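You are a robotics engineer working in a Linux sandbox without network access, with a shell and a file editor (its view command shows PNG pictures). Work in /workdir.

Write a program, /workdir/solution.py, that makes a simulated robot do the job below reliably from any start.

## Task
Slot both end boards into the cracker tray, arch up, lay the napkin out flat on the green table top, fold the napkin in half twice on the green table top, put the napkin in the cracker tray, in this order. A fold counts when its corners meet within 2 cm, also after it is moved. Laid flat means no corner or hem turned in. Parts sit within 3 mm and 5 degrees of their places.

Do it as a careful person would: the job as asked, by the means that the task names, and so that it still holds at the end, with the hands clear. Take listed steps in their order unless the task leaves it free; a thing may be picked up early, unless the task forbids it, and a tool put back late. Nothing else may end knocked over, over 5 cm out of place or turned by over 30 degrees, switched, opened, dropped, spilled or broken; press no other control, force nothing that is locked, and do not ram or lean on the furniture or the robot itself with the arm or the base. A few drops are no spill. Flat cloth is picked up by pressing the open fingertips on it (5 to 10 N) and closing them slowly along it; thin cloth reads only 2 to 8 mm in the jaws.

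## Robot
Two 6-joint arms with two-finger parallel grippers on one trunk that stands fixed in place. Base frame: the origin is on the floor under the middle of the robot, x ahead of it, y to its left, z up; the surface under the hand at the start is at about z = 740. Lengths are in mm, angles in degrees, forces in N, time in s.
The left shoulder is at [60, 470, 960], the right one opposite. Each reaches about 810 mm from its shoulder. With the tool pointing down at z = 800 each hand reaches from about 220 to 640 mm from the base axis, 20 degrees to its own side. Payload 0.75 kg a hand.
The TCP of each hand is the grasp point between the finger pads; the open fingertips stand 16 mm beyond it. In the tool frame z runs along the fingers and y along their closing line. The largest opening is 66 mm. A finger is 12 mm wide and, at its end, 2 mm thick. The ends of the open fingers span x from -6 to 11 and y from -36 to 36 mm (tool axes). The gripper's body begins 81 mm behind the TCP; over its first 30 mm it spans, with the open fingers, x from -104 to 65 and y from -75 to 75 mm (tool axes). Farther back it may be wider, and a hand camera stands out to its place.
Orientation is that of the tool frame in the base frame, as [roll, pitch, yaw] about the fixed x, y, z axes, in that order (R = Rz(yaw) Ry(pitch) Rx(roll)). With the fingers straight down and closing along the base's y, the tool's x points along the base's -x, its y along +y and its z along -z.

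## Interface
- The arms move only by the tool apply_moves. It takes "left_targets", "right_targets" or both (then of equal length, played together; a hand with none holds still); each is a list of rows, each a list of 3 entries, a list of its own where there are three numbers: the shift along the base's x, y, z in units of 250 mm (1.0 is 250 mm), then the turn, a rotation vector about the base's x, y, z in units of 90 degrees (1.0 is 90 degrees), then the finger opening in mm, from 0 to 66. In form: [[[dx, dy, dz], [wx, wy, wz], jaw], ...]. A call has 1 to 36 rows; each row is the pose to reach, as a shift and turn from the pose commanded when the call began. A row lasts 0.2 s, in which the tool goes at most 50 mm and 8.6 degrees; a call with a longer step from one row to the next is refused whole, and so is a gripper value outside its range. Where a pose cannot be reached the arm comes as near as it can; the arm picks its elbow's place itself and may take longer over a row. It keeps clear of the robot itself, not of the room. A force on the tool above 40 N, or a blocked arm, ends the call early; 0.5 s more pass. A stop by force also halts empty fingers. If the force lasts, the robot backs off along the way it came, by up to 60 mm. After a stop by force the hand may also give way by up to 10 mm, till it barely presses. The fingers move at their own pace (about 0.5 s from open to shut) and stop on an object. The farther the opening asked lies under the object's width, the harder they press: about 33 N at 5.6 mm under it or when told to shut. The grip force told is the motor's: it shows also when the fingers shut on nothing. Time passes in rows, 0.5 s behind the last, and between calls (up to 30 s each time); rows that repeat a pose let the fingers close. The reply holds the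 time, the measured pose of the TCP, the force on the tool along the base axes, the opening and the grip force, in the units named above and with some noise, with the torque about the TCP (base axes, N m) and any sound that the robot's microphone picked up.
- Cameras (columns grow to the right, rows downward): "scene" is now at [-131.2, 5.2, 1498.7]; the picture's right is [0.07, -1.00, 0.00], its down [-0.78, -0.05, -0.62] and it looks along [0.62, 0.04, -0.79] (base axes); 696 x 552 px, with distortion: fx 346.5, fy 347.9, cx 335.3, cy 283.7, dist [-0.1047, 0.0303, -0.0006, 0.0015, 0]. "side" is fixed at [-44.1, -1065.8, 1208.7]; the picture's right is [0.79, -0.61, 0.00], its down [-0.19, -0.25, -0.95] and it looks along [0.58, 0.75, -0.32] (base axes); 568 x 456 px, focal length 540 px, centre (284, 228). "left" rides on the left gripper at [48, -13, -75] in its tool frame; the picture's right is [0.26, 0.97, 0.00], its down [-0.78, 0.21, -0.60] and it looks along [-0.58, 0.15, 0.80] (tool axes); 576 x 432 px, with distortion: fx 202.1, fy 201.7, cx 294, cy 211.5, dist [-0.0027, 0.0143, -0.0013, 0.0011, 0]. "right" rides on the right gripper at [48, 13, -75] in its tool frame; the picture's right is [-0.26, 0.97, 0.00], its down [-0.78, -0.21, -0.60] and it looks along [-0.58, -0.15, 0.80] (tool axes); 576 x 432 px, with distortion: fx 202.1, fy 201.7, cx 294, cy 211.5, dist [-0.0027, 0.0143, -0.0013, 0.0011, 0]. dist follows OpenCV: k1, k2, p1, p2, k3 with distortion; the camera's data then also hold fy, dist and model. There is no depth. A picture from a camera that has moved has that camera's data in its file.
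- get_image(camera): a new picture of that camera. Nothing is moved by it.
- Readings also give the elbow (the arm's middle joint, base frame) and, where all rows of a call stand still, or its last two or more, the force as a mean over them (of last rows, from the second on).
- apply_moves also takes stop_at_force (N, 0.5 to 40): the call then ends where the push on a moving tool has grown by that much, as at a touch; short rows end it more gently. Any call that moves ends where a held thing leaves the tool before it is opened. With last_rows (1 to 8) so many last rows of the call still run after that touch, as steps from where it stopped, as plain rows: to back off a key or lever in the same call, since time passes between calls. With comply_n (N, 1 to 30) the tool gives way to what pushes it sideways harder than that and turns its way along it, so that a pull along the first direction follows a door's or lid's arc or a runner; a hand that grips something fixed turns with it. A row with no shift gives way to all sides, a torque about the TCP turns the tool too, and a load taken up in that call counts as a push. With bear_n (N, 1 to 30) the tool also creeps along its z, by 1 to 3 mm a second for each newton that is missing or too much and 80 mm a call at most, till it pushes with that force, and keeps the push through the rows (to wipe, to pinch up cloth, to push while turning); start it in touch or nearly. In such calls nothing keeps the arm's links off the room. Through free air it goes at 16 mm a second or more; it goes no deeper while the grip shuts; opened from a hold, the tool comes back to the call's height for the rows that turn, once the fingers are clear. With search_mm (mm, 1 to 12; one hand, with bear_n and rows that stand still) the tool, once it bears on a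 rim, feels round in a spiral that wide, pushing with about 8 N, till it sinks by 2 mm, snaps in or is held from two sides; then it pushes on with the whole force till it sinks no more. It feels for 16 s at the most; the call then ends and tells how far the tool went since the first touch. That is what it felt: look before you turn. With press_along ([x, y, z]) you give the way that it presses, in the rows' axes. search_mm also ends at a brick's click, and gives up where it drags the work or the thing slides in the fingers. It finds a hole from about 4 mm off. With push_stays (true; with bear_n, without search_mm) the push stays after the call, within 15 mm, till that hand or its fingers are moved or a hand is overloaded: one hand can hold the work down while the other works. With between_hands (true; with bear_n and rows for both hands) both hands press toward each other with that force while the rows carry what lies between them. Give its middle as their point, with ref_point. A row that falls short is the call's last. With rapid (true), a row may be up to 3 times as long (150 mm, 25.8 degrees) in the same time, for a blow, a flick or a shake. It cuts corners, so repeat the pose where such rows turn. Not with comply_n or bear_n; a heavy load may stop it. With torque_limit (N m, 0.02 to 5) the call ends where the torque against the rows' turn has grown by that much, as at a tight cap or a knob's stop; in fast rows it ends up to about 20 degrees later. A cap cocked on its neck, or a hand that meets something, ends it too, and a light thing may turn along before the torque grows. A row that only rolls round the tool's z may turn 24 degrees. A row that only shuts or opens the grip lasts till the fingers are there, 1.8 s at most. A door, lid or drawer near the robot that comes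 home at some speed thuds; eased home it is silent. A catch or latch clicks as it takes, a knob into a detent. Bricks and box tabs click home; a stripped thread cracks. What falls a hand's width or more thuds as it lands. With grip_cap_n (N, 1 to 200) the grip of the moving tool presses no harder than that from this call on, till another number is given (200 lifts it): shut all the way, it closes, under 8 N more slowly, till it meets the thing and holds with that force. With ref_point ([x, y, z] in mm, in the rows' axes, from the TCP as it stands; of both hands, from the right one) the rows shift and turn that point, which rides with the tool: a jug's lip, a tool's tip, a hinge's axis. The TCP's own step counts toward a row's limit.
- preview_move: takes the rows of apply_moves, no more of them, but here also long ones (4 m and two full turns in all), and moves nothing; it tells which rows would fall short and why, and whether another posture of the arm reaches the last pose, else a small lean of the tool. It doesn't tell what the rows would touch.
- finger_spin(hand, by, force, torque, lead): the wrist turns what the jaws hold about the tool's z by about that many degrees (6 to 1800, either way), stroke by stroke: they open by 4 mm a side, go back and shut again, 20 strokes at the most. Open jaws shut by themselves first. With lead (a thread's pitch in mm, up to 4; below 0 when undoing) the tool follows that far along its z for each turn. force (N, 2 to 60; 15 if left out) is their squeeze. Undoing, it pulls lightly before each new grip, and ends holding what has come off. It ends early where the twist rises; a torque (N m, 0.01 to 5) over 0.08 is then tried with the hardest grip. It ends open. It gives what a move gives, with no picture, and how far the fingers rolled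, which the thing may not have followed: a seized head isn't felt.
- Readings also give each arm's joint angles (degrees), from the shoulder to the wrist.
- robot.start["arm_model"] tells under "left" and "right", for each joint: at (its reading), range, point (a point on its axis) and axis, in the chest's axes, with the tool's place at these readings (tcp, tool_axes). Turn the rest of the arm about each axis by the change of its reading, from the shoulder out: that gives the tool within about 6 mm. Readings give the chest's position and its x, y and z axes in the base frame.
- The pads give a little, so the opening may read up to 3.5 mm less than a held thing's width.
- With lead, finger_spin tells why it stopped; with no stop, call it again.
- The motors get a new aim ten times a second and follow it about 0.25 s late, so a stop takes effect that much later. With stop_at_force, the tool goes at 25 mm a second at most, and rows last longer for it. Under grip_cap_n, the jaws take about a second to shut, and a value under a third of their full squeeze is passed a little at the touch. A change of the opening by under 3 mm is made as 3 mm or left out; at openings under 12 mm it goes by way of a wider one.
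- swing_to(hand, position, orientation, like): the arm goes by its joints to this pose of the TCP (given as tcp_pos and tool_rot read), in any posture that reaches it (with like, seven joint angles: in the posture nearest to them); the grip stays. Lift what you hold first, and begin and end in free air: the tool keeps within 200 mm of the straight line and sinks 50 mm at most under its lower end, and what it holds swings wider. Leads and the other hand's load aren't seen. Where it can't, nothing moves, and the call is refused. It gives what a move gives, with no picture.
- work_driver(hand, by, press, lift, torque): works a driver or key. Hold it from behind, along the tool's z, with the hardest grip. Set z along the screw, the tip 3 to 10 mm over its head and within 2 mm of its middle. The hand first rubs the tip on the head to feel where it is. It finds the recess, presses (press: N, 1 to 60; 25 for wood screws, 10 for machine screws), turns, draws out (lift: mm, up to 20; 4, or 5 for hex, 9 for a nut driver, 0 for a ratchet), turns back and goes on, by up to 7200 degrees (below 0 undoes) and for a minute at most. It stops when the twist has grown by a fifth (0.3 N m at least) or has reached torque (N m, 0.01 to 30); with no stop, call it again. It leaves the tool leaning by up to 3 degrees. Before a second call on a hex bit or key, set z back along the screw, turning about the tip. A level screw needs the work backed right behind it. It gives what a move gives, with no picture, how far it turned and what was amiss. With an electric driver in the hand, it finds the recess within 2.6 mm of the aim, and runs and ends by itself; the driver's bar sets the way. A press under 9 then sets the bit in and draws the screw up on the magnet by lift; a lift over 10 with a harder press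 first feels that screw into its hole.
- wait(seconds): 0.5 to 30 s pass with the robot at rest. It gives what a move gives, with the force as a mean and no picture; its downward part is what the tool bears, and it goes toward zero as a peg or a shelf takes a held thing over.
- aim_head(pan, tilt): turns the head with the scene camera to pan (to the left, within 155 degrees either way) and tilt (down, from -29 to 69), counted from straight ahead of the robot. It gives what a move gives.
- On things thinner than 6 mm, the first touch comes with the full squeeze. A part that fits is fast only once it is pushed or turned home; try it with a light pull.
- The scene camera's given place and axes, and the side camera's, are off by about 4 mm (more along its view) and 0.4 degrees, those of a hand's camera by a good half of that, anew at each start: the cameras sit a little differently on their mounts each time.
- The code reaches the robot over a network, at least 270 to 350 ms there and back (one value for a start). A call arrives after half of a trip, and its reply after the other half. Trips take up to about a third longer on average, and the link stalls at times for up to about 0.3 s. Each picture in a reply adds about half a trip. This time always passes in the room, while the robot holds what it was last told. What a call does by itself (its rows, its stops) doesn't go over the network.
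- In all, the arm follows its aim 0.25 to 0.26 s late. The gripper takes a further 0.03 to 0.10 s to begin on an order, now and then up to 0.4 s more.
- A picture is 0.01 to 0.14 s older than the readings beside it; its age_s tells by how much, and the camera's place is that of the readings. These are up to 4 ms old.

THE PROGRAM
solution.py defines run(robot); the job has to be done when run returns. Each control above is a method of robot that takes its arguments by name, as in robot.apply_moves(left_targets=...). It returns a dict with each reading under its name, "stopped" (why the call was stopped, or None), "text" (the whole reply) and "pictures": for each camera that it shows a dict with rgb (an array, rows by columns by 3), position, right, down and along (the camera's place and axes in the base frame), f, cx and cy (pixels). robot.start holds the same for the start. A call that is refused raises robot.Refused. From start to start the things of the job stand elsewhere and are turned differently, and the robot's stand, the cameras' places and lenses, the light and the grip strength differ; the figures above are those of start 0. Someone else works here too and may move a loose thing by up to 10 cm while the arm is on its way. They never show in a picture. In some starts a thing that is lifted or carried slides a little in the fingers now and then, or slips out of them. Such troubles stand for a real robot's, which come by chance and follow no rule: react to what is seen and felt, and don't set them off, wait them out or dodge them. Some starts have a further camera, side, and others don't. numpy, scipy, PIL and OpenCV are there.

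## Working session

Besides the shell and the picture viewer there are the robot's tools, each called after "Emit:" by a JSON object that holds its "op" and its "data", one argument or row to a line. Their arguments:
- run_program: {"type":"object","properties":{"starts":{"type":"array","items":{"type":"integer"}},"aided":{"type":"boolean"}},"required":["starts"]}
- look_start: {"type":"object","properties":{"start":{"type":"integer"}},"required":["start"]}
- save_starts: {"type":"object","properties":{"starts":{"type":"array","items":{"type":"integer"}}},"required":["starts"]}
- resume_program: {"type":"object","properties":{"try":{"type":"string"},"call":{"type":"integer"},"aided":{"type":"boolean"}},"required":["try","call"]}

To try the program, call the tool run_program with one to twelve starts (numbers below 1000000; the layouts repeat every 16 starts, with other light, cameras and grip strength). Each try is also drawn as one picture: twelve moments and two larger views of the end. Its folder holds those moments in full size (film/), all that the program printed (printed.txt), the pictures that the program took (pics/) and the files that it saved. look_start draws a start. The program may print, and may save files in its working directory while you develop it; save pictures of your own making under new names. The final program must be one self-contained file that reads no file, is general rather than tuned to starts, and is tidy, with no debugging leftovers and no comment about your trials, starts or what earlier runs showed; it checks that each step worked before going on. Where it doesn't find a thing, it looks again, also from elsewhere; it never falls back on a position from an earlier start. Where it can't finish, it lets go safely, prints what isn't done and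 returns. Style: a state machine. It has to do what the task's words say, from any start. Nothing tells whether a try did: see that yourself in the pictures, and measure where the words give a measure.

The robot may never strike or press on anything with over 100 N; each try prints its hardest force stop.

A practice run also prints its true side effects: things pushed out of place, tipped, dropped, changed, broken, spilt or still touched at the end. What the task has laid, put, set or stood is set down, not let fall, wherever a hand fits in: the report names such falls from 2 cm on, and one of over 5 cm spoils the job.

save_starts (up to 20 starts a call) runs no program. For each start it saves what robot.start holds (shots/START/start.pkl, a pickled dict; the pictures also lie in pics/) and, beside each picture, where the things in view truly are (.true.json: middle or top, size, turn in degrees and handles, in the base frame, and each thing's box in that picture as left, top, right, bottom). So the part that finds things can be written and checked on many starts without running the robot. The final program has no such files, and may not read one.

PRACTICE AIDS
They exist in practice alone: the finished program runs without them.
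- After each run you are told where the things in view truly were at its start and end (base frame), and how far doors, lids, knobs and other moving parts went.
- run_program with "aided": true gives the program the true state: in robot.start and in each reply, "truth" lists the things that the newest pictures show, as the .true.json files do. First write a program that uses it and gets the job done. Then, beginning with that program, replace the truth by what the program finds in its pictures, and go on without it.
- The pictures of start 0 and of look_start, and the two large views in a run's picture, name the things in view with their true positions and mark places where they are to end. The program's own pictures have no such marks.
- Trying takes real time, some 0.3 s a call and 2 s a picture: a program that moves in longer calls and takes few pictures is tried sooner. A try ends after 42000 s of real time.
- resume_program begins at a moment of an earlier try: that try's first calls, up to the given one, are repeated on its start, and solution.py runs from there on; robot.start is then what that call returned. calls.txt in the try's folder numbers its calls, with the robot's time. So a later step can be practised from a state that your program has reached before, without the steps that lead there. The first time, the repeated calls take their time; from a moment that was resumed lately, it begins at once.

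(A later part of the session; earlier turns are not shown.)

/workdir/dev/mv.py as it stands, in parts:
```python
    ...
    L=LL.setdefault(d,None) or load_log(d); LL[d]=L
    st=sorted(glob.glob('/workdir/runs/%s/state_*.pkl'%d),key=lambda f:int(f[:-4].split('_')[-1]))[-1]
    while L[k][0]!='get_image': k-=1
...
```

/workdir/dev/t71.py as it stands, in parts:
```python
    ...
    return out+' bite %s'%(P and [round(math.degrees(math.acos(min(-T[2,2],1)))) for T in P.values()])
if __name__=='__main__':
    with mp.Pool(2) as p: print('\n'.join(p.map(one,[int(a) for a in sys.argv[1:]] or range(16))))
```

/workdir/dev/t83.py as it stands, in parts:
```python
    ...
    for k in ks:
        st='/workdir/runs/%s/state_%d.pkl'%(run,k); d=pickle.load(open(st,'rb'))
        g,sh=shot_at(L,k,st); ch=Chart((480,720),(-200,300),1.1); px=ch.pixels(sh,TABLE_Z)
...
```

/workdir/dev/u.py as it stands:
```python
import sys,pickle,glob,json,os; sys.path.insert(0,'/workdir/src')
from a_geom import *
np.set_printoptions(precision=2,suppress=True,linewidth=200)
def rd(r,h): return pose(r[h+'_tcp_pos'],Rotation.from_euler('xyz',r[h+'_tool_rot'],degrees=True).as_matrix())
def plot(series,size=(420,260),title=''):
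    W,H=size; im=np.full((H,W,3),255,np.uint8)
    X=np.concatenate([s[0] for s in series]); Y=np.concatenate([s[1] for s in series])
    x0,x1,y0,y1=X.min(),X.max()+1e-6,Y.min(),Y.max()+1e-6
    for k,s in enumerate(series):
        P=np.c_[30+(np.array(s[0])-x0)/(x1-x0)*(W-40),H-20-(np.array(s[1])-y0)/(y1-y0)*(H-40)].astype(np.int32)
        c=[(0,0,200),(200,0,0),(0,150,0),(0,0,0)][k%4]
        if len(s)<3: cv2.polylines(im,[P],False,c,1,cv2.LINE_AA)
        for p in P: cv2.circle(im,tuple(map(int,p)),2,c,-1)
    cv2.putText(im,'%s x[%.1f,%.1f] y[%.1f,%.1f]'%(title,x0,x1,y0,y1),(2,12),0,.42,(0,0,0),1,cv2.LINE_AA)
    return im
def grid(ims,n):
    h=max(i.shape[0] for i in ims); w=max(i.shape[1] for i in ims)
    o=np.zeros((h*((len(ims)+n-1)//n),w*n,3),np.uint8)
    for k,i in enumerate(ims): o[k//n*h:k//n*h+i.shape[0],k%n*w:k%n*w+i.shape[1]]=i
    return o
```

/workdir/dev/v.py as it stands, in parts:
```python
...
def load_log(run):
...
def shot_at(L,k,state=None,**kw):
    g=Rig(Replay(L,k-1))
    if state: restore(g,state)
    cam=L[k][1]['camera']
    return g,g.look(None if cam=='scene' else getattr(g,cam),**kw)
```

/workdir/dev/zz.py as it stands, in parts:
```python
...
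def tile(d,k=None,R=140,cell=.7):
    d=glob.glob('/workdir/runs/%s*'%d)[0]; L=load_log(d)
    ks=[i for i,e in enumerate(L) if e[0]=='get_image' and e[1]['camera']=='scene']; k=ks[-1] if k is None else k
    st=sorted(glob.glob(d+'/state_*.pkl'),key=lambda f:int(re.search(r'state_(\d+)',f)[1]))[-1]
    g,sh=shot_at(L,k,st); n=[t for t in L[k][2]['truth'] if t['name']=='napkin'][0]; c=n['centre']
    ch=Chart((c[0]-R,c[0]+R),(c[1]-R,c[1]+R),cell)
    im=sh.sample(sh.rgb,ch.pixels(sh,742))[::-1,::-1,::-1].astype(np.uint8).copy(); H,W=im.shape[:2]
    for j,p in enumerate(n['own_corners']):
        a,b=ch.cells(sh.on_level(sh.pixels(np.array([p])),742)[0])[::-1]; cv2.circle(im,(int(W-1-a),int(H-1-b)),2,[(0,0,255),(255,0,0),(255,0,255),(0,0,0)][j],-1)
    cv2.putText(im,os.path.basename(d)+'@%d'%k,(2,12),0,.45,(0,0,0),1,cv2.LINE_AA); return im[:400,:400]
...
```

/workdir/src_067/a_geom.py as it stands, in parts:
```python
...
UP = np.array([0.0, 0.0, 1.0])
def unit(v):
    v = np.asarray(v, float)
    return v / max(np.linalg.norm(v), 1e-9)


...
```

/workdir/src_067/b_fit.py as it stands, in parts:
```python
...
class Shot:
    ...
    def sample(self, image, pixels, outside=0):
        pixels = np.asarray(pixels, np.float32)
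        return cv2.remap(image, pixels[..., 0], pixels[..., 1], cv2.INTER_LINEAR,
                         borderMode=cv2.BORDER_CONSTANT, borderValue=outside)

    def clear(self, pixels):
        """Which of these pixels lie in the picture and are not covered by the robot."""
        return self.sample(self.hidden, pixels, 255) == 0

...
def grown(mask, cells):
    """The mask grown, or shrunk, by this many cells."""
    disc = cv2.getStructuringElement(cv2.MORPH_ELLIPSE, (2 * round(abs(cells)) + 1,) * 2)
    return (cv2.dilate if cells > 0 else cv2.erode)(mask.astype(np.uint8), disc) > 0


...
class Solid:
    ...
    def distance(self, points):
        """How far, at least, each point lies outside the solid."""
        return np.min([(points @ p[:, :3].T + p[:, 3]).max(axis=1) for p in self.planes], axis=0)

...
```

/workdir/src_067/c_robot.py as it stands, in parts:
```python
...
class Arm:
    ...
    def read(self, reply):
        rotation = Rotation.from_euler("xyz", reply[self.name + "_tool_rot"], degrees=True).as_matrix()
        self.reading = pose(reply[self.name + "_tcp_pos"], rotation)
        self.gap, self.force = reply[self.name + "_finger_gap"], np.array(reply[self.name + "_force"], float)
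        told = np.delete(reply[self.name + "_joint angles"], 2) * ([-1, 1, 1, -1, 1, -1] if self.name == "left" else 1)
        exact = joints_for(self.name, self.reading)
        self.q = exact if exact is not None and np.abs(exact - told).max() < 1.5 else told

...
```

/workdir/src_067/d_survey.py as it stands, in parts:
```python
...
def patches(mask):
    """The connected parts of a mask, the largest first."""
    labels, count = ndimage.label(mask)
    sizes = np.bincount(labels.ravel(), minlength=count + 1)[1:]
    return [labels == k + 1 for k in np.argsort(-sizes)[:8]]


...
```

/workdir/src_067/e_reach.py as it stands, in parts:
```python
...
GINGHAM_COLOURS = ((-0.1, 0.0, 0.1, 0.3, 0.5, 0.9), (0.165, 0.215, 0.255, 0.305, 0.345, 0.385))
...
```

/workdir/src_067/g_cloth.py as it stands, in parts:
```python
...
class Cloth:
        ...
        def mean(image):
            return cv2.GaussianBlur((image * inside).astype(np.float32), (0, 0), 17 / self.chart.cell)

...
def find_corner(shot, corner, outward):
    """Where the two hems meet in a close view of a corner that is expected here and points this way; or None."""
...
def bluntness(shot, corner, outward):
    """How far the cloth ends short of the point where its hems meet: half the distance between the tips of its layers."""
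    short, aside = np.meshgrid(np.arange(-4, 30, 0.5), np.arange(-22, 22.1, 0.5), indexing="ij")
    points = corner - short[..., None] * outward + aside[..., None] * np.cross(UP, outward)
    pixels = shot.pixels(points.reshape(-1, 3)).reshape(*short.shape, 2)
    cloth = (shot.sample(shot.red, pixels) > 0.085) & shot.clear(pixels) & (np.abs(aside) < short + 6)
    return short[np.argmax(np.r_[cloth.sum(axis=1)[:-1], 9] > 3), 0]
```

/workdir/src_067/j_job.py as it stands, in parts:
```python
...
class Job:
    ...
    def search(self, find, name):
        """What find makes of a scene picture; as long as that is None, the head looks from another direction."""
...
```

View /workdir/v/a.png

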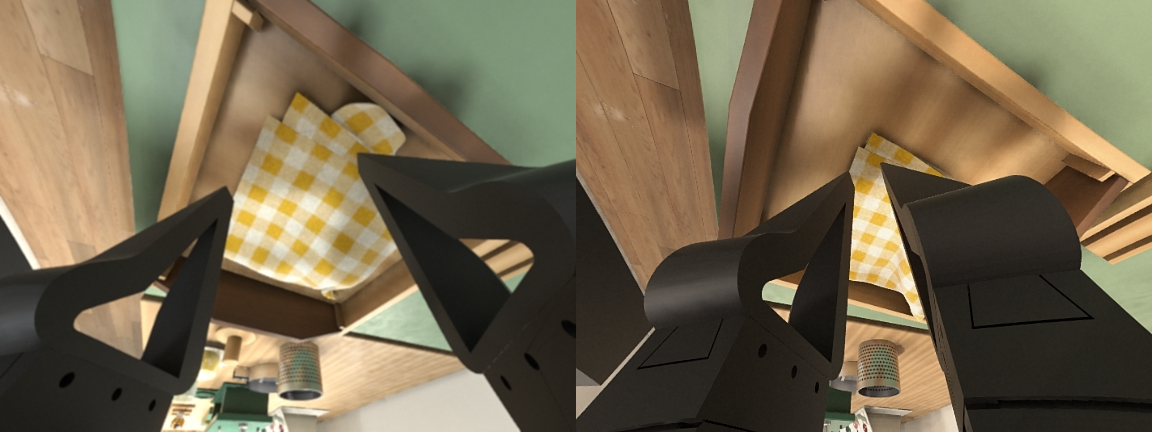

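```bash
cd /workdir; cat dev/v.py | head -80; cat dev/trace.py; cat dev/e43.py; cat dev/p.py; cat dev/st.py; sed -n 1,14p src/e_reach.py; sed -n 1,16p src/h_plans.py
```

```text
from u import *
import re
for f in sorted(glob.glob('/workdir/src/[b-y]_*.py')): exec(compile(open(f).read(),f,'exec'))
def draw(shot,bodies,others=(),k=2,crop=None):
    im=cv2.resize(shot.rgb[:,:,::-1].astype(np.uint8),None,fx=k,fy=k,interpolation=cv2.INTER_CUBIC)
    for c in cv2.findContours(shot.hidden,cv2.RETR_LIST,cv2.CHAIN_APPROX_NONE)[0]: cv2.polylines(im,[c*k],True,(255,128,0),1)
    A=[]
    for b in bodies:
        e=Edges(shot,b,list(bodies)+list(others))
        if not len(e.at): continue
        e.seek_edge(1.5); A.append(e.at)
        for p,w,m in zip(e.at,e.weight/e.density,e.misses()):
            cv2.circle(im,tuple(np.round(((p+.5)*k-.5)*16).astype(int)),14,(255,255,0) if w>.3 and abs(m)<.8 else (0,0,255),-1,cv2.LINE_AA,4)
    if crop and A:
        A=np.vstack(A); a=np.maximum((A.min(0)-crop)*k,0).astype(int); b=((A.max(0)+crop)*k).astype(int); im=im[a[1]:b[1],a[0]:b[0]]
    return im
class Fake:
    class Refused(Exception): pass
    def __init__(s,start): s.start=start
    def get_image(s,camera): return {'pictures':s.start['pictures']}
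def start_rig(s): return Rig(Fake(pickle.load(open(f'/workdir/shots/{s}/start.pkl','rb'))))
def start_truth(s): return json.load(open(f'/workdir/shots/{s}/pics/000_scene.true.json'))['things']
def load_log(run):
    d=glob.glob(f'/workdir/runs/{run}*')[0] if not os.path.isdir(run) else run
    L=pickle.load(open(d+'/log.pkl','rb')); files=sorted(glob.glob(d+'/pics/*.png'))
    by={}
    for f in files: by.setdefault(os.path.basename(f)[:-4].split('_')[1],[]).append(f)
    for cam,fs in by.items():
        ents=[e[2]['pictures'][cam] for e in L if cam in (e[2].get('pictures') or {})]
        for p,f in zip(ents[::-1],fs[::-1]): p['rgb']=cv2.imread(f)[:,:,::-1].copy(); p['file']=f
    return L
class Replay:
    class Refused(Exception): pass
    def __init__(s,L,at=0):
        s.L=L; s.k=at
        s.start=[e[2] for e in L[:at+1] if 'left_tcp_pos' in e[2]][-1]; s.truth=L[at][2].get('truth')
    def thing(s, name): return [t for t in s.truth or [] if t["name"] == name and "centre" in t]
    def __getattr__(s,name):
        def f(**k):
            s.k+=1; n,_,r,_=s.L[s.k]
            assert n==name,(s.k,n,name)
            if 'refused' in r: raise s.Refused(r['refused'])
            if r.get('truth'): s.truth=r['truth']
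            return r
        return f
def restore(rig, path):
    d = pickle.load(open(path, "rb")); rig.head_error = d["head"]; rig.head_doubt=(1.0,0.12)
    for a in (rig.left, rig.right): a.offsets, a.mount, a.side, a.jaw = d["arms"][a.name]
    return d["extra"]
def shot_at(L,k,state=None,**kw):
    g=Rig(Replay(L,k-1))
    if state: restore(g,state)
    cam=L[k][1]['camera']
    return g,g.look(None if cam=='scene' else getattr(g,cam),**kw)
def safe(f,*a,**k):
    try: f(*a,**k)
    except Exception as e: note('HOOK FAILED',repr(e))
def wrapm(owner,name,after=None,before=None):
    f=getattr(owner,name) if not isinstance(owner,dict) else owner[name]
    def g(*a,**k):
        if before: safe(before,*a,**k)
        try: r=f(*a,**k)
        except Setback as e:
            note('SETBACK in',name,e); raise
        if after: safe(after,r,*a,**k)
        return r
    if isinstance(owner,dict): owner[name]=g
    else: setattr(owner,name,g)
def tb():
    return [(t['name'][:5],t['centre'],t['yaw'],t['tilt']) for n in ('cracker tray','end board') for t in R.thing(n)]
def keepjob(J):
    d=dict(head=J.rig.head_error,arms={a.name:(a.offsets,a.mount,a.side,a.jaw) for a in (J.left,J.right)},floor=(J.left.floor,J.right.floor),
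      tray=None if J.tray is None else J.tray[0].frame.world,extra=None if J.tray is None else J.tray[0].frame.world,grip=J.joiner.grip,
      vars={k:v for k,v in vars(J).items() if k not in('rig','arms','left','right','joiner','hands','tray','table','cloth','plan')})
    try: pickle.dump(d,open('state_%d.pkl'%(len(R.log)-1),'wb'))
    except Exception as e: note('keep failed',e)
    R.save()
def restorejob(J,path):
    d=pickle.load(open(path,'rb')); restore(J.rig,path); vars(J).update(d.get('vars',{}))
    J.visits={**dict.fromkeys(STATES,0),**J.visits}; J.setbacks={**dict.fromkeys(STATES,0),**J.setbacks}
    J.tray=tray_bodies(d['extra'],J.seated); J.joiner.grip=d.get('grip'); J.left.floor,J.right.floor=d.get('floor',(0,0))
def trace_states():
    for n in STATES:
        wrapm(Job,n,before=lambda J,n=n:(note('=====',n),keepjob(J)))
def watch_after(r,J,shots,free,others=()):
    held=[b for b in free if b.frame.parent is shots[0].hand]
    D=inverse(J.drift)@J.arm.pose
    note('watch',(r*100).round().tolist(),'drift',D[:3,3]-J.arm.pose[:3,3],turn_vector(J.drift[:3,:3].T))
    note('   fit',[(b.frame.world[:3,3].round(1).tolist(),round(yaw_of(b.frame.world),1)) for b in free],[b.frame.play.change for b in held],'true',tb())
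wrapm(Joiner,'measure',watch_after)
wrapm(Joiner,'go',lambda r,J,path,**k:note('go err',(inverse(J.drift)@J.arm.pose)[:3,3]-path[-1][:3,3],turn_vector((inverse(J.drift)@J.arm.pose)[:3,:3]@path[-1][:3,:3].T),'F',J.arm.force,'gap',J.arm.gap))
wrapm(Joiner,'take',lambda r,J,*a:note('took gap',J.arm.gap,'F',J.arm.force,J.grip[:3,3],tb()))
wrapm(Joiner,'pull',lambda r,J,*a:note('pulled',tb()))
wrapm(Joiner,'lift',lambda r,J,*a:note('lifted',J.arm.gap,tb()))
wrapm(Joiner,'seat',lambda r,J,*a:note('seated',tb()))
wrapm(globals(),'plan_pull',lambda r,*a:note('plan pull',r[0][1,3],yaw_of(r[0])))
wrapm(globals(),'calibrate',lambda r,rig,sc,views,t:note('calib',len(views),r[:3,3],yaw_of(r),rig.left.offsets,rig.right.offsets,tb()))
trace_states()
def nap():
    n=R.thing('napkin')
    return (n[0]['own_corners'],'top',n[0]['top_z'],'open',n[0]['lies_open']) if n else ('unseen',)
def naps():
    n=R.thing('napkin')
    if not n: return 'unseen'
    C=np.array(n[0]['own_corners']); D=spatial.distance.pdist(C)
    return ' '.join('(%d,%d,%d)'%(c[0],c[1],c[2]-740) for c in C)+' top %d open %.2f d %s'%(n[0]['top_z']-740,n[0]['lies_open'],np.sort(D).round().astype(int))
def st(arms): return ' '.join('%s tip %s F %s gap %.1f fl %.1f'%(a.name[0],a.tip.round(),a.force.round(),a.gap,a.floor) for a in arms)
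def view_after(r,J):
    c=J.cloth; note('VIEW',naps(),'stowed',J.table.stowed is not None,'near',J.table.near)
    if c is not None: note('   cloth',c.corners[:,:2].round().astype(int).tolist(),'len',c.lengths.round(),'blunt',c.blunt.round(),'rag',c.ragged.round(),'area %.2f skew %.0f flaws %.1f'%(c.share,c.skew,c.flaws()))
wrapm(Job,'view_napkin',view_after)
wrapm(Hands,'pinch',lambda r,H,poses,*a:note('pinch',st(poses),naps()))
wrapm(Hands,'follow',lambda r,H,paths,*a,**k:note('follow',st(paths),naps()))
wrapm(Hands,'release',lambda r,H,arms,*a,**k:note('released',naps()))
wrapm(Hands,'draw',lambda r,H,paths,*a,**k:note('drawn',naps()))
wrapm(Hands,'unpinch',lambda r,H,arms,*a,**k:note('unpinched',naps()))
wrapm(Hands,'stretch',lambda r,H,a,b:(note('stretched',st([a,b]),'span %.0f'%np.linalg.norm(a.tip-b.tip)),H.rig.look()))
def posenote(poses): return ' '.join('%s %s yaw %.0f lean %.0f%s'%(a.name[0],tip_of(T)[:2].round(),tool_yaw(T),math.degrees(math.acos(min(-T[2,2],1))),' askew'*bool(askew(T))) for a,T in poses.items())
wrapm(Hands,'take',before=lambda H,poses,*a,**k:note('take',posenote(poses)))
wrapm(Hands,'draw',before=lambda H,S:note('stroke',*['%s by %s'%(posenote({a:P[0]}),(tip_of(P[-1])-tip_of(P[0]))[:2].round()) for a,P in S.items()]))
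def laynote(lay): return 'end %s line %d travel %s run %d'%(lay.end[:2],lay.line,lay.travel[:2],lay.run)
wrapm(globals(),'plan_opening',lambda r,t,p,h,way:note('lay',laynote(r[0]),'FLIP' if r[0].way!=way else '',posenote({a:P[-1] for a,P in r[1].items()})))
wrapm(globals(),'plan_fold',lambda r,*a:note('lay',r and laynote(r[1])))
wrapm(Cloth,'edges',lambda r,*a:note('edges',[(round(float(c),1),a[:2].astype(int).tolist(),b[:2].astype(int).tolist()) for c,a,b in r[:3]]))
wrapm(Job,'inspect',lambda r,J:note('END',naps(),tb()))
wrapm(Hands,'lay_out',lambda r,H,paths,*a:note('laid out',naps()))
wrapm(Hands,"bear",lambda r,H,rows,f,**k:note('  bear',f,*['%s tip %s tilt %.1f gap %.1f'%(a.name[0],a.tip.round(1),tilt_of(a.pose),a.gap) for a in rows],naps()[-22:]))
wrapm(globals(),'find_corner',lambda r,s,c,o:note('corner',c,'->',r,'out',o[:2]))
wrapm(Hands,'twist',lambda r,H,*a:note('twisted',naps()),before=lambda H,a,A,B:note('twist',posenote({a:A}),posenote({a:B})))
wrapm(Hands,"bite",lambda r,H,P,pin,arm,*a:H.rig.look(arm),before=lambda H,P,*a:note("bite",posenote(P)))
wrapm(Hands,'sight',lambda r,H,a,*k:note('sight',r[0][:2],r[1],naps()))
wrapm(Hands,'straddle',lambda r,H,a,T,g,o:note('straddled miss',(a.tip-g)[:2],naps()))
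wrapm(Hands,"gather",before=lambda H,P,*a:note("gather",posenote(P)))
wrapm(Hands,'smooth',lambda r,H,*a:note('smoothed',naps()),before=lambda H,a,A,B:note('smooth',posenote({a:A}),posenote({a:B})))
CAP=4000
def experiment(R):
    J=Job(R); state='orient'; seq=''
    while state!='done':
        if time.time()-R.t0>CAP and state in("hang","drag","shove","turn","retrieve","peel"): seq+='$'; break
        seq+={'spread':'','check_fold':'','set_down':'!','shove':'i','smooth':'m','draw_back':'','stow':'T','fold':'F','fetch_board':'b','seat_board':'','orient':'','count_boards':'?'}.get(state,state[0])
        state=J.step(state)
    keepjob(J); print(seq,J.steps_done,naps()[-62:])
def sub(f,a,b,n=1):
    f='/workdir/src/'+f+('' if f.endswith('.py') else '.py')
    s=open(f).read(); assert s.count(a)>=1,(f,a); assert n!=1 or s.count(a)==1,(f,a,s.count(a)); open(f,'w').write(s.replace(a,b))
def between(f,a,b,new):
    f='/workdir/src/'+f+('' if f.endswith('.py') else '.py')
    s=open(f).read(); i=s.index(a); j=s.index(b,i) if b else len(s); open(f,'w').write(s[:i]+new+s[j:])
import sys,re
for s in sys.argv[2:]:
    L=open('/workdir/runs/%s_start%s/dev.txt'%(sys.argv[1],s)).read().split('\n')
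    k=[i for i,l in enumerate(L) if '===== fold' in l]
    if not k: continue
    print('---',s)
    on=False
    for l in L[k[0]:]:
        if '===== spread' in l and on: break
        if '===== check_fold' in l: on=True
        if on and re.search(r'VIEW|sight|straddled|pinch |follow|released|END',l):
            l=re.sub(r"stowed.*","",l); l=re.sub(r" open \S+","",l); l=re.sub(r"\[\('crack.*","",l)
            print(l[:190])


# ---------------------------------------------------------------- the table at one look, and where the hands can go

PLATFORM_X, PLATFORM_TOP, NEAREST_TOUCH, LOW_THINGS = 176.0, 828.0, 230.0, 68.0
DOWN = [0.0, 0.0, -1.0]
WIDE_GAP, PINCH_GAP, STROKE_GAP = 66.0, 46.0, 12.0

# From the napkin's white checks to its yellow ones: how much yellower, and how much redder, they are than the table.
GINGHAM_COLOURS = ((-0.1, 0.0, 0.1, 0.3, 0.5, 0.9), (0.165, 0.215, 0.255, 0.305, 0.345, 0.385))


def tip_pose(point, yaw, lean=0.0, toward=None):
    """Like tool_pose, for the point between the fingertips."""


# ---------------------------------------------------------------- plans for the napkin

CORNER_INSET, HEM_INSET, CREASE_AHEAD, BITE_DEPTH, PIN_INSET = 15.0, 13.0, 15.0, 23.0, 32.0
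WHOLE_HANG, HALF_HANG, WHOLE_SPAN = 290.0, 155.0, 298.0
DRAW_GAP, HEM_DRAW, HEM_LEAD = 36.0, 40.0, 35.0
HALF_DIAGONAL = SIDE / 4 * math.sqrt(2)

# The second fold: degrees that the swung half has yet to go, and degrees by which it stands up from the table.
SWING = ((165, 13), (150, 14), (135, 14), (120, 14), (105, 16), (90, 20), (75, 26), (60, 33), (45, 40), (30, 40),
         (20, 40), (7, 40), (5, 26), (2, 13), (0, 4))


class Lay:
    """A way to lay down cloth that hangs from the hands: they come down while they draw it along the table."""
```

```bash
cd /workdir; python3 dev/st.py 065 51 52 53 57 58 50 | cut -c1-170 | head -70; cat > dev/t70.py <<'E'
from v import *
def find_tips(shot, corner, outward, dbg=None):
    ahead, aside = np.meshgrid(np.arange(-60, 36, 0.5), np.arange(-55, 55.1, 0.5), indexing="ij")
    points = corner + ahead[..., None] * outward + aside[..., None] * np.cross(UP, outward)
    pixels = shot.pixels(points.reshape(-1, 3)).reshape(*ahead.shape, 2)
    red, yellow, light = (shot.sample(image, pixels) for image in (shot.red, shot.yellow, shot.light))
    wood = cv2.GaussianBlur((red - np.interp(yellow, *GINGHAM_COLOURS)).astype(np.float32), (0, 0), 1.5) > 0.055
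    seen = shot.clear(pixels)
    cloth = grown(grown((red > 0.085) & ~wood & seen & (light > 0.2), -3), 3)
    parts = patches(cloth)
    if not parts: return None
    cloth = max(parts, key=lambda part: np.sum(part & (yellow > 0.3)))
    tips = np.array([points[cloth][np.argmax((ahead + slant * aside)[cloth])] for slant in (-0.55, 0.55)])
    if dbg is not None:
        im=shot.sample(shot.rgb,pixels)[...,::-1].astype(np.uint8).copy()
        for c in cv2.findContours(cloth.astype(np.uint8),cv2.RETR_LIST,cv2.CHAIN_APPROX_NONE)[0]: cv2.polylines(im,[c],True,(255,0,0),1)
        for t in tips: cv2.circle(im,(int(((t-corner)@np.cross(UP,outward)+55)*2),int(((t-corner)@outward+60)*2)),3,(0,0,255),-1)
        dbg.append(im)
    return tips
if __name__=='__main__':
  ims=[]
  for run in ['067_start%d'%s for s in (64,66,67,68,71,76,78,79)]+['066_start53','068_start64']:
    L=load_log('/workdir/runs/'+run); txt=open('/workdir/runs/'+run+'/dev.txt').read()
    states=sorted(int(re.search(r'state_(\d+)',f).group(1)) for f in glob.glob('/workdir/runs/'+run+'/state_*.pkl'))
    for k,e in enumerate(L):
        if e[0]=='get_image' and e[1]['camera']!='scene' and (k>60 or run<'067' or run>'068'):
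            n=[t for t in e[2].get('truth') or [] if t['name']=='napkin']
            if not n: continue
            C=np.array(n[0]['own_corners']); d=spatial.distance.pdist(C).max()
            if d>80: continue
            s=[x for x in states if x<=k] or states
            g,shot=shot_at(L,k,'/workdir/runs/%s/state_%d.pkl'%(run,s[-1]))
            K=C.mean(0); arm=getattr(g,e[1]['camera'])
            if np.linalg.norm((arm.tip-K)[:2])>60: continue
            out=unit((K-np.array(n[0]['centre']))*[1,1,0]); K[2]=C[:,2].min()+2
            t=find_tips(shot,K,out,ims)
            if t is None: print(run,k,None); continue
            c=find_corner(shot,K+8*out,out)
            lat=(C-K)@np.cross(UP,out); al=(C-K)@out
            print(run,k,'true d %.0f lat %.0f along %.0f'%(d,np.ptp(lat),np.ptp(al)),'seen %.0f'%np.linalg.norm(t[0]-t[1]),'old',None if c is None else 2*bluntness(shot,c,out),'mid off',(t.mean(0)-K)[:2].round())
            cv2.putText(ims[-1],'%s %d'%(run[-2:],d),(3,185),0,.5,(255,255,255),1)
  while len(ims)%6: ims.append(ims[0]*0)
  cv2.imwrite('/workdir/v/a.png',np.vstack([np.hstack(ims[i:i+6]) for i in range(0,len(ims),6)]))
E
cd dev; timeout 250 python3 t70.py
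```

```text
--- 51
[173 t438 r2015] VIEW (451,-45,3) (464,-24,5) (455,-44,1) (460,-41,1) top 18 d [ 5  6 10 18 22 25] 
[182 t461 r2139] VIEW (419,-64,3) (435,-48,5) (424,-64,1) (429,-63,1) top 18 d [ 5  5 10 17 20 23] 
[191 t483 r2228] VIEW (395,-72,3) (414,-60,5) (400,-73,1) (405,-74,1) top 18 d [ 5  5 10 17 20 23] 
[201 t501 r2311] pinch r tip [403. -55. 743.] F [-12. -15.  20.] gap 2.6 fl 0.8 (400,-63,17) (399,-55,17) (400,-67,10) (401,-66,0) top 29 d [ 8  8 10 14 17 20]
[204 t508 r2364] follow r tip [405. -53. 763.] F [ 0.  1. -4.] gap 2.5 fl 0.8 (402,-61,37) (402,-53,37) (403,-65,30) (404,-64,20) top 49 d [ 8  8 10 14 17 20]
[207 t515 r2438] follow r tip [ 495. -338.  756.] F [-6. -2.  9.] gap 2.3 fl 0.8 (495,-338,34) (491,-331,31) (500,-342,28) (503,-344,20) top 39 d [ 9  9  9 15 17 21]
[209 t524 r2505] released (495,-348,26) (495,-339,25) (504,-347,20) (507,-337,10) top 37 d [ 9 11 13 14 19 23]
[211 t530 r2519] VIEW (495,-348,26) (495,-339,25) (504,-347,20) (507,-337,10) top 37 d [ 9 11 13 14 19 23] 
[211 t530 r2519] END (495,-348,26) (495,-339,25) (504,-347,20) (507,-337,10) top 37 d [ 9 11 13 14 19 23] 
--- 52
[146 t350 r1689] VIEW (502,-39,2) (492,-35,3) (501,-35,4) (502,-34,1) top 17 d [ 3  5  5  9 10 11] 
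[155 t374 r1787] VIEW (444,-71,2) (438,-62,3) (442,-68,4) (446,-67,1) top 18 d [ 4  5  5  7 10 11] 
[166 t393 r1899] pinch r tip [447. -50. 742.] F [-5. -8. 10.] gap 2.5 fl 0.3 (446,-62,13) (444,-54,8) (445,-62,12) (444,-63,0) top 32 d [ 1  9 10 12 12 13]
[169 t401 r1975] follow r tip [448. -46. 765.] F [ 5.  3. -4.] gap 2.5 fl 0.3 (447,-57,36) (445,-49,31) (446,-58,35) (445,-59,24) top 54 d [ 2 10 10 11 12 12]
[172 t408 r2052] follow r tip [ 284. -336.  751.] F [-1.  0. 21.] gap 2.5 fl 0.3 (271,-343,22) (276,-335,17) (275,-339,24) (367,-249,8) top 59 d [  6   8  11 126 130 135]
[174 t410 r2083] released (275,-336,30) (278,-336,29) (276,-344,38) (367,-249,8) top 58 d [  3  11  12 126 129 135]
[176 t414 r2095] VIEW (275,-336,30) (278,-336,29) (276,-344,38) (367,-249,8) top 58 d [  3  11  12 126 129 135] 
[176 t414 r2095] END (275,-336,30) (278,-336,29) (276,-344,38) (367,-249,8) top 58 d [  3  11  12 126 129 135] 
--- 53
[132 t318 r1438] VIEW (445,-76,3) (457,-57,3) (451,-66,2) (447,-65,2) top 17 d [ 4 11 11 12 13 22] 
[141 t343 r1544] VIEW (374,-107,3) (395,-100,4) (384,-103,2) (382,-100,2) top 17 d [ 4 11 11 12 13 22] 
[151 t362 r1660] pinch r tip [386. -92. 742.] F [-4. -6.  7.] gap 3.9 fl -0.3 (385,-103,9) (385,-93,10) (385,-103,0) (385,-99,1) top 24 d [ 4  9  9 10 11 14]
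[154 t370 r1719] follow r tip [386. -90. 761.] F [ 0.  1. -3.] gap 2.0 fl -0.3 (385,-102,27) (386,-92,29) (386,-101,21) (385,-97,21) top 42 d [ 4  6  8  9 10 12]
[157 t377 r1781] follow r tip [ 484. -411.  755.] F [-5. -0.  4.] gap 2.0 fl -0.3 (488,-418,26) (482,-410,23) (477,-423,16) (487,-416,18) top 40 d [ 8  9 10 12 16 16]
[159 t381 r1821] released (484,-426,30) (489,-417,24) (477,-425,18) (490,-420,18) top 30 d [ 7 12 14 14 15 16]
[161 t387 r1834] VIEW (484,-426,30) (489,-417,24) (477,-425,18) (490,-420,18) top 30 d [ 7 12 14 14 15 16] 
[161 t387 r1834] END (484,-426,30) (489,-417,24) (477,-425,18) (490,-420,18) top 30 d [ 7 12 14 14 15 16] 
--- 57
[203 t514 r2206] VIEW (425,-82,1) (430,-80,1) (413,-95,2) (435,-73,3) top 25 d [ 5  9 14 18 23 31] 
[212 t537 r2302] VIEW (375,-108,1) (380,-109,1) (357,-113,2) (381,-104,3) top 26 d [ 5  5  7 19 23 26] 
[221 t559 r2395] VIEW (343,-113,1) (347,-115,1) (325,-112,3) (347,-111,3) top 27 d [ 4  4  5 18 22 22] 
[231 t577 r2491] pinch r tip [ 329. -102.  744.] F [-7. -9. 14.] gap 1.8 fl 1.8 (332,-108,0) (332,-109,1) (332,-107,2) (333,-103,4) top 22 d [1 2 2 5 6 7]
[234 t584 r2542] follow r tip [334. -98. 768.] F [ 0.  0. -3.] gap 1.8 fl 1.8 (338,-104,24) (338,-104,25) (338,-102,26) (338,-98,28) top 41 d [1 2 3 4 7 7]
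[237 t591 r2609] follow r tip [ 439. -378.  756.] F [-3. -0.  8.] gap 1.8 fl 1.8 (445,-382,18) (445,-383,19) (444,-381,19) (440,-377,19) top 33 d [1 2 2 6 7 8]
[239 t594 r2630] released (447,-385,9) (450,-385,10) (441,-387,13) (444,-379,19) top 29 d [ 3  7 10 10 12 12]
[241 t601 r2643] VIEW (447,-385,9) (450,-385,10) (441,-387,13) (444,-379,19) top 29 d [ 3  7 10 10 12 12] 
[241 t601 r2643] END (447,-385,9) (450,-385,10) (441,-387,13) (444,-379,19) top 29 d [ 3  7 10 10 12 12] 
--- 58
[166 t422 r1982] VIEW (433,-77,1) (435,-77,1) (427,-77,4) (433,-69,4) top 16 d [ 2  7  9  9  9 10] 
[175 t445 r2115] VIEW (337,-112,1) (339,-113,1) (333,-107,4) (342,-107,4) top 15 d [2 7 7 8 9 9] 
[185 t464 r2234] pinch r tip [339. -87. 744.] F [-8. -9. 12.] gap 2.3 fl 1.9 (337,-108,0) (337,-106,7) (338,-91,21) (339,-93,17) top 26 d [ 5  7 17 21 23 27]
[188 t471 r2292] follow r tip [339. -85. 764.] F [ 0. -0. -4.] gap 2.3 fl 1.9 (337,-105,21) (337,-104,27) (338,-88,42) (339,-90,38) top 47 d [ 5  6 18 22 23 27]
[191 t479 r2355] follow r tip [ 431. -409.  755.] F [-4. -0.  4.] gap 2.0 fl 1.9 (438,-428,8) (436,-419,29) (424,-406,33) (427,-408,30) top 40 d [ 5 14 18 23 32 36]
[193 t482 r2386] released (439,-426,10) (440,-427,19) (426,-409,43) (440,-412,30) top 43 d [ 9 19 19 24 33 39]
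[195 t489 r2401] VIEW (439,-426,10) (440,-427,19) (426,-409,43) (440,-412,30) top 43 d [ 9 19 19 24 33 39] 
[195 t489 r2401] END (439,-426,10) (440,-427,19) (426,-409,43) (440,-412,30) top 43 d [ 9 19 19 24 33 39] 
--- 50
[251 t663 r2866] VIEW (456,-71,1) (455,-69,2) (437,-90,1) (453,-76,3) top 20 d [ 2  6  7 21 27 28] 
[260 t687 r2959] VIEW (398,-111,1) (398,-109,2) (372,-117,1) (385,-115,2) top 19 d [ 2 13 14 14 27 27] 
[276 t712 r3145] pinch r tip [ 383. -102.  743.] F [-5. -7. 12.] gap 3.1 fl 0.8 (386,-112,0) (386,-109,1) (388,-116,1) (387,-110,6) top 22 d [3 5 5 6 7 8]
[279 t720 r3215] follow r tip [ 383. -101.  763.] F [ 0. -0. -2.] gap 2.1 fl 0.8 (390,-113,1) (390,-112,2) (387,-115,21) (386,-109,26) top 38 d [ 1  8 19 20 25 26]
[282 t727 r3292] follow r tip [ 493. -419.  754.] F [-5. -0.  3.] gap 2.1 fl 0.8 (408,-147,1) (389,-205,1) (495,-431,16) (491,-427,18) top 71 d [  6  61 245 250 293 297]
[284 t730 r3314] released (409,-149,1) (389,-205,1) (496,-423,11) (487,-421,11) top 72 d [  9  59 237 243 283 288]
[286 t736 r3331] VIEW (409,-149,1) (389,-205,1) (496,-423,11) (487,-421,11) top 72 d [  9  59 237 243 283 288] 
[286 t736 r3331] END (409,-149,1) (389,-205,1) (496,-423,11) (487,-421,11) top 72 d [  9  59 237 243 283 288] 
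067_start64 159 true d 37 lat 36 along 6 seen 38 old 17.0 mid off [1. 1.]
067_start64 170 true d 25 lat 24 along 6 seen 27 old 23.0 mid off [2. 2.]
067_start64 178 true d 19 lat 18 along 7 seen 21 old 15.0 mid off [3. 1.]
067_start64 187 true d 14 lat 11 along 7 seen 15 old 8.0 mid off [1. 1.]
067_start67 237 true d 35 lat 34 along 13 seen 27 old 18.0 mid off [16. -4.]
067_start67 248 true d 33 lat 32 along 14 seen 34 old 13.0 mid off [20. -7.]
067_start68 178 true d 11 lat 11 along 5 seen 7 old 5.0 mid off [ 5. -0.]
067_start71 157 true d 28 lat 26 along 7 seen 31 old 27.0 mid off [-4. -0.]
067_start71 168 true d 21 lat 20 along 7 seen 23 old 18.0 mid off [-2. -0.]
067_start71 177 true d 19 lat 18 along 7 seen 21 old 14.0 mid off [-2. -0.]
067_start71 190 true d 18 lat 16 along 5 seen 19 old 15.0 mid off [-2. -0.]
067_start76 145 true d 28 lat 28 along 5 seen 30 old 27.0 mid off [ 5. -2.]
067_start76 156 true d 19 lat 19 along 6 seen 22 old 19.0 mid off [ 6. -1.]
067_start76 165 true d 18 lat 18 along 6 seen 20 old 18.0 mid off [ 6. -1.]
067_start76 173 true d 11 lat 10 along 6 seen 10 old 5.0 mid off [ 6. -1.]
067_start78 199 true d 22 lat 19 along 13 seen 6 old 6.0 mid off [-1.  2.]
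067_start79 153 true d 14 lat 11 along 10 seen 5 old 6.0 mid off [10.  3.]
066_start53 13 true d 24 lat 23 along 6 seen 26 old 24.0 mid off [-1.  0.]
066_start53 24 true d 16 lat 14 along 5 seen 18 old 13.0 mid off [-0. -0.]
066_start53 33 true d 11 lat 9 along 7 seen 13 old 8.0 mid off [-0. -0.]
066_start53 59 true d 16 lat 14 along 9 seen 4 old None mid off [2. 2.]
068_start64 14 true d 64 lat 61 along 10 seen 76 old None mid off [15. -1.]
```

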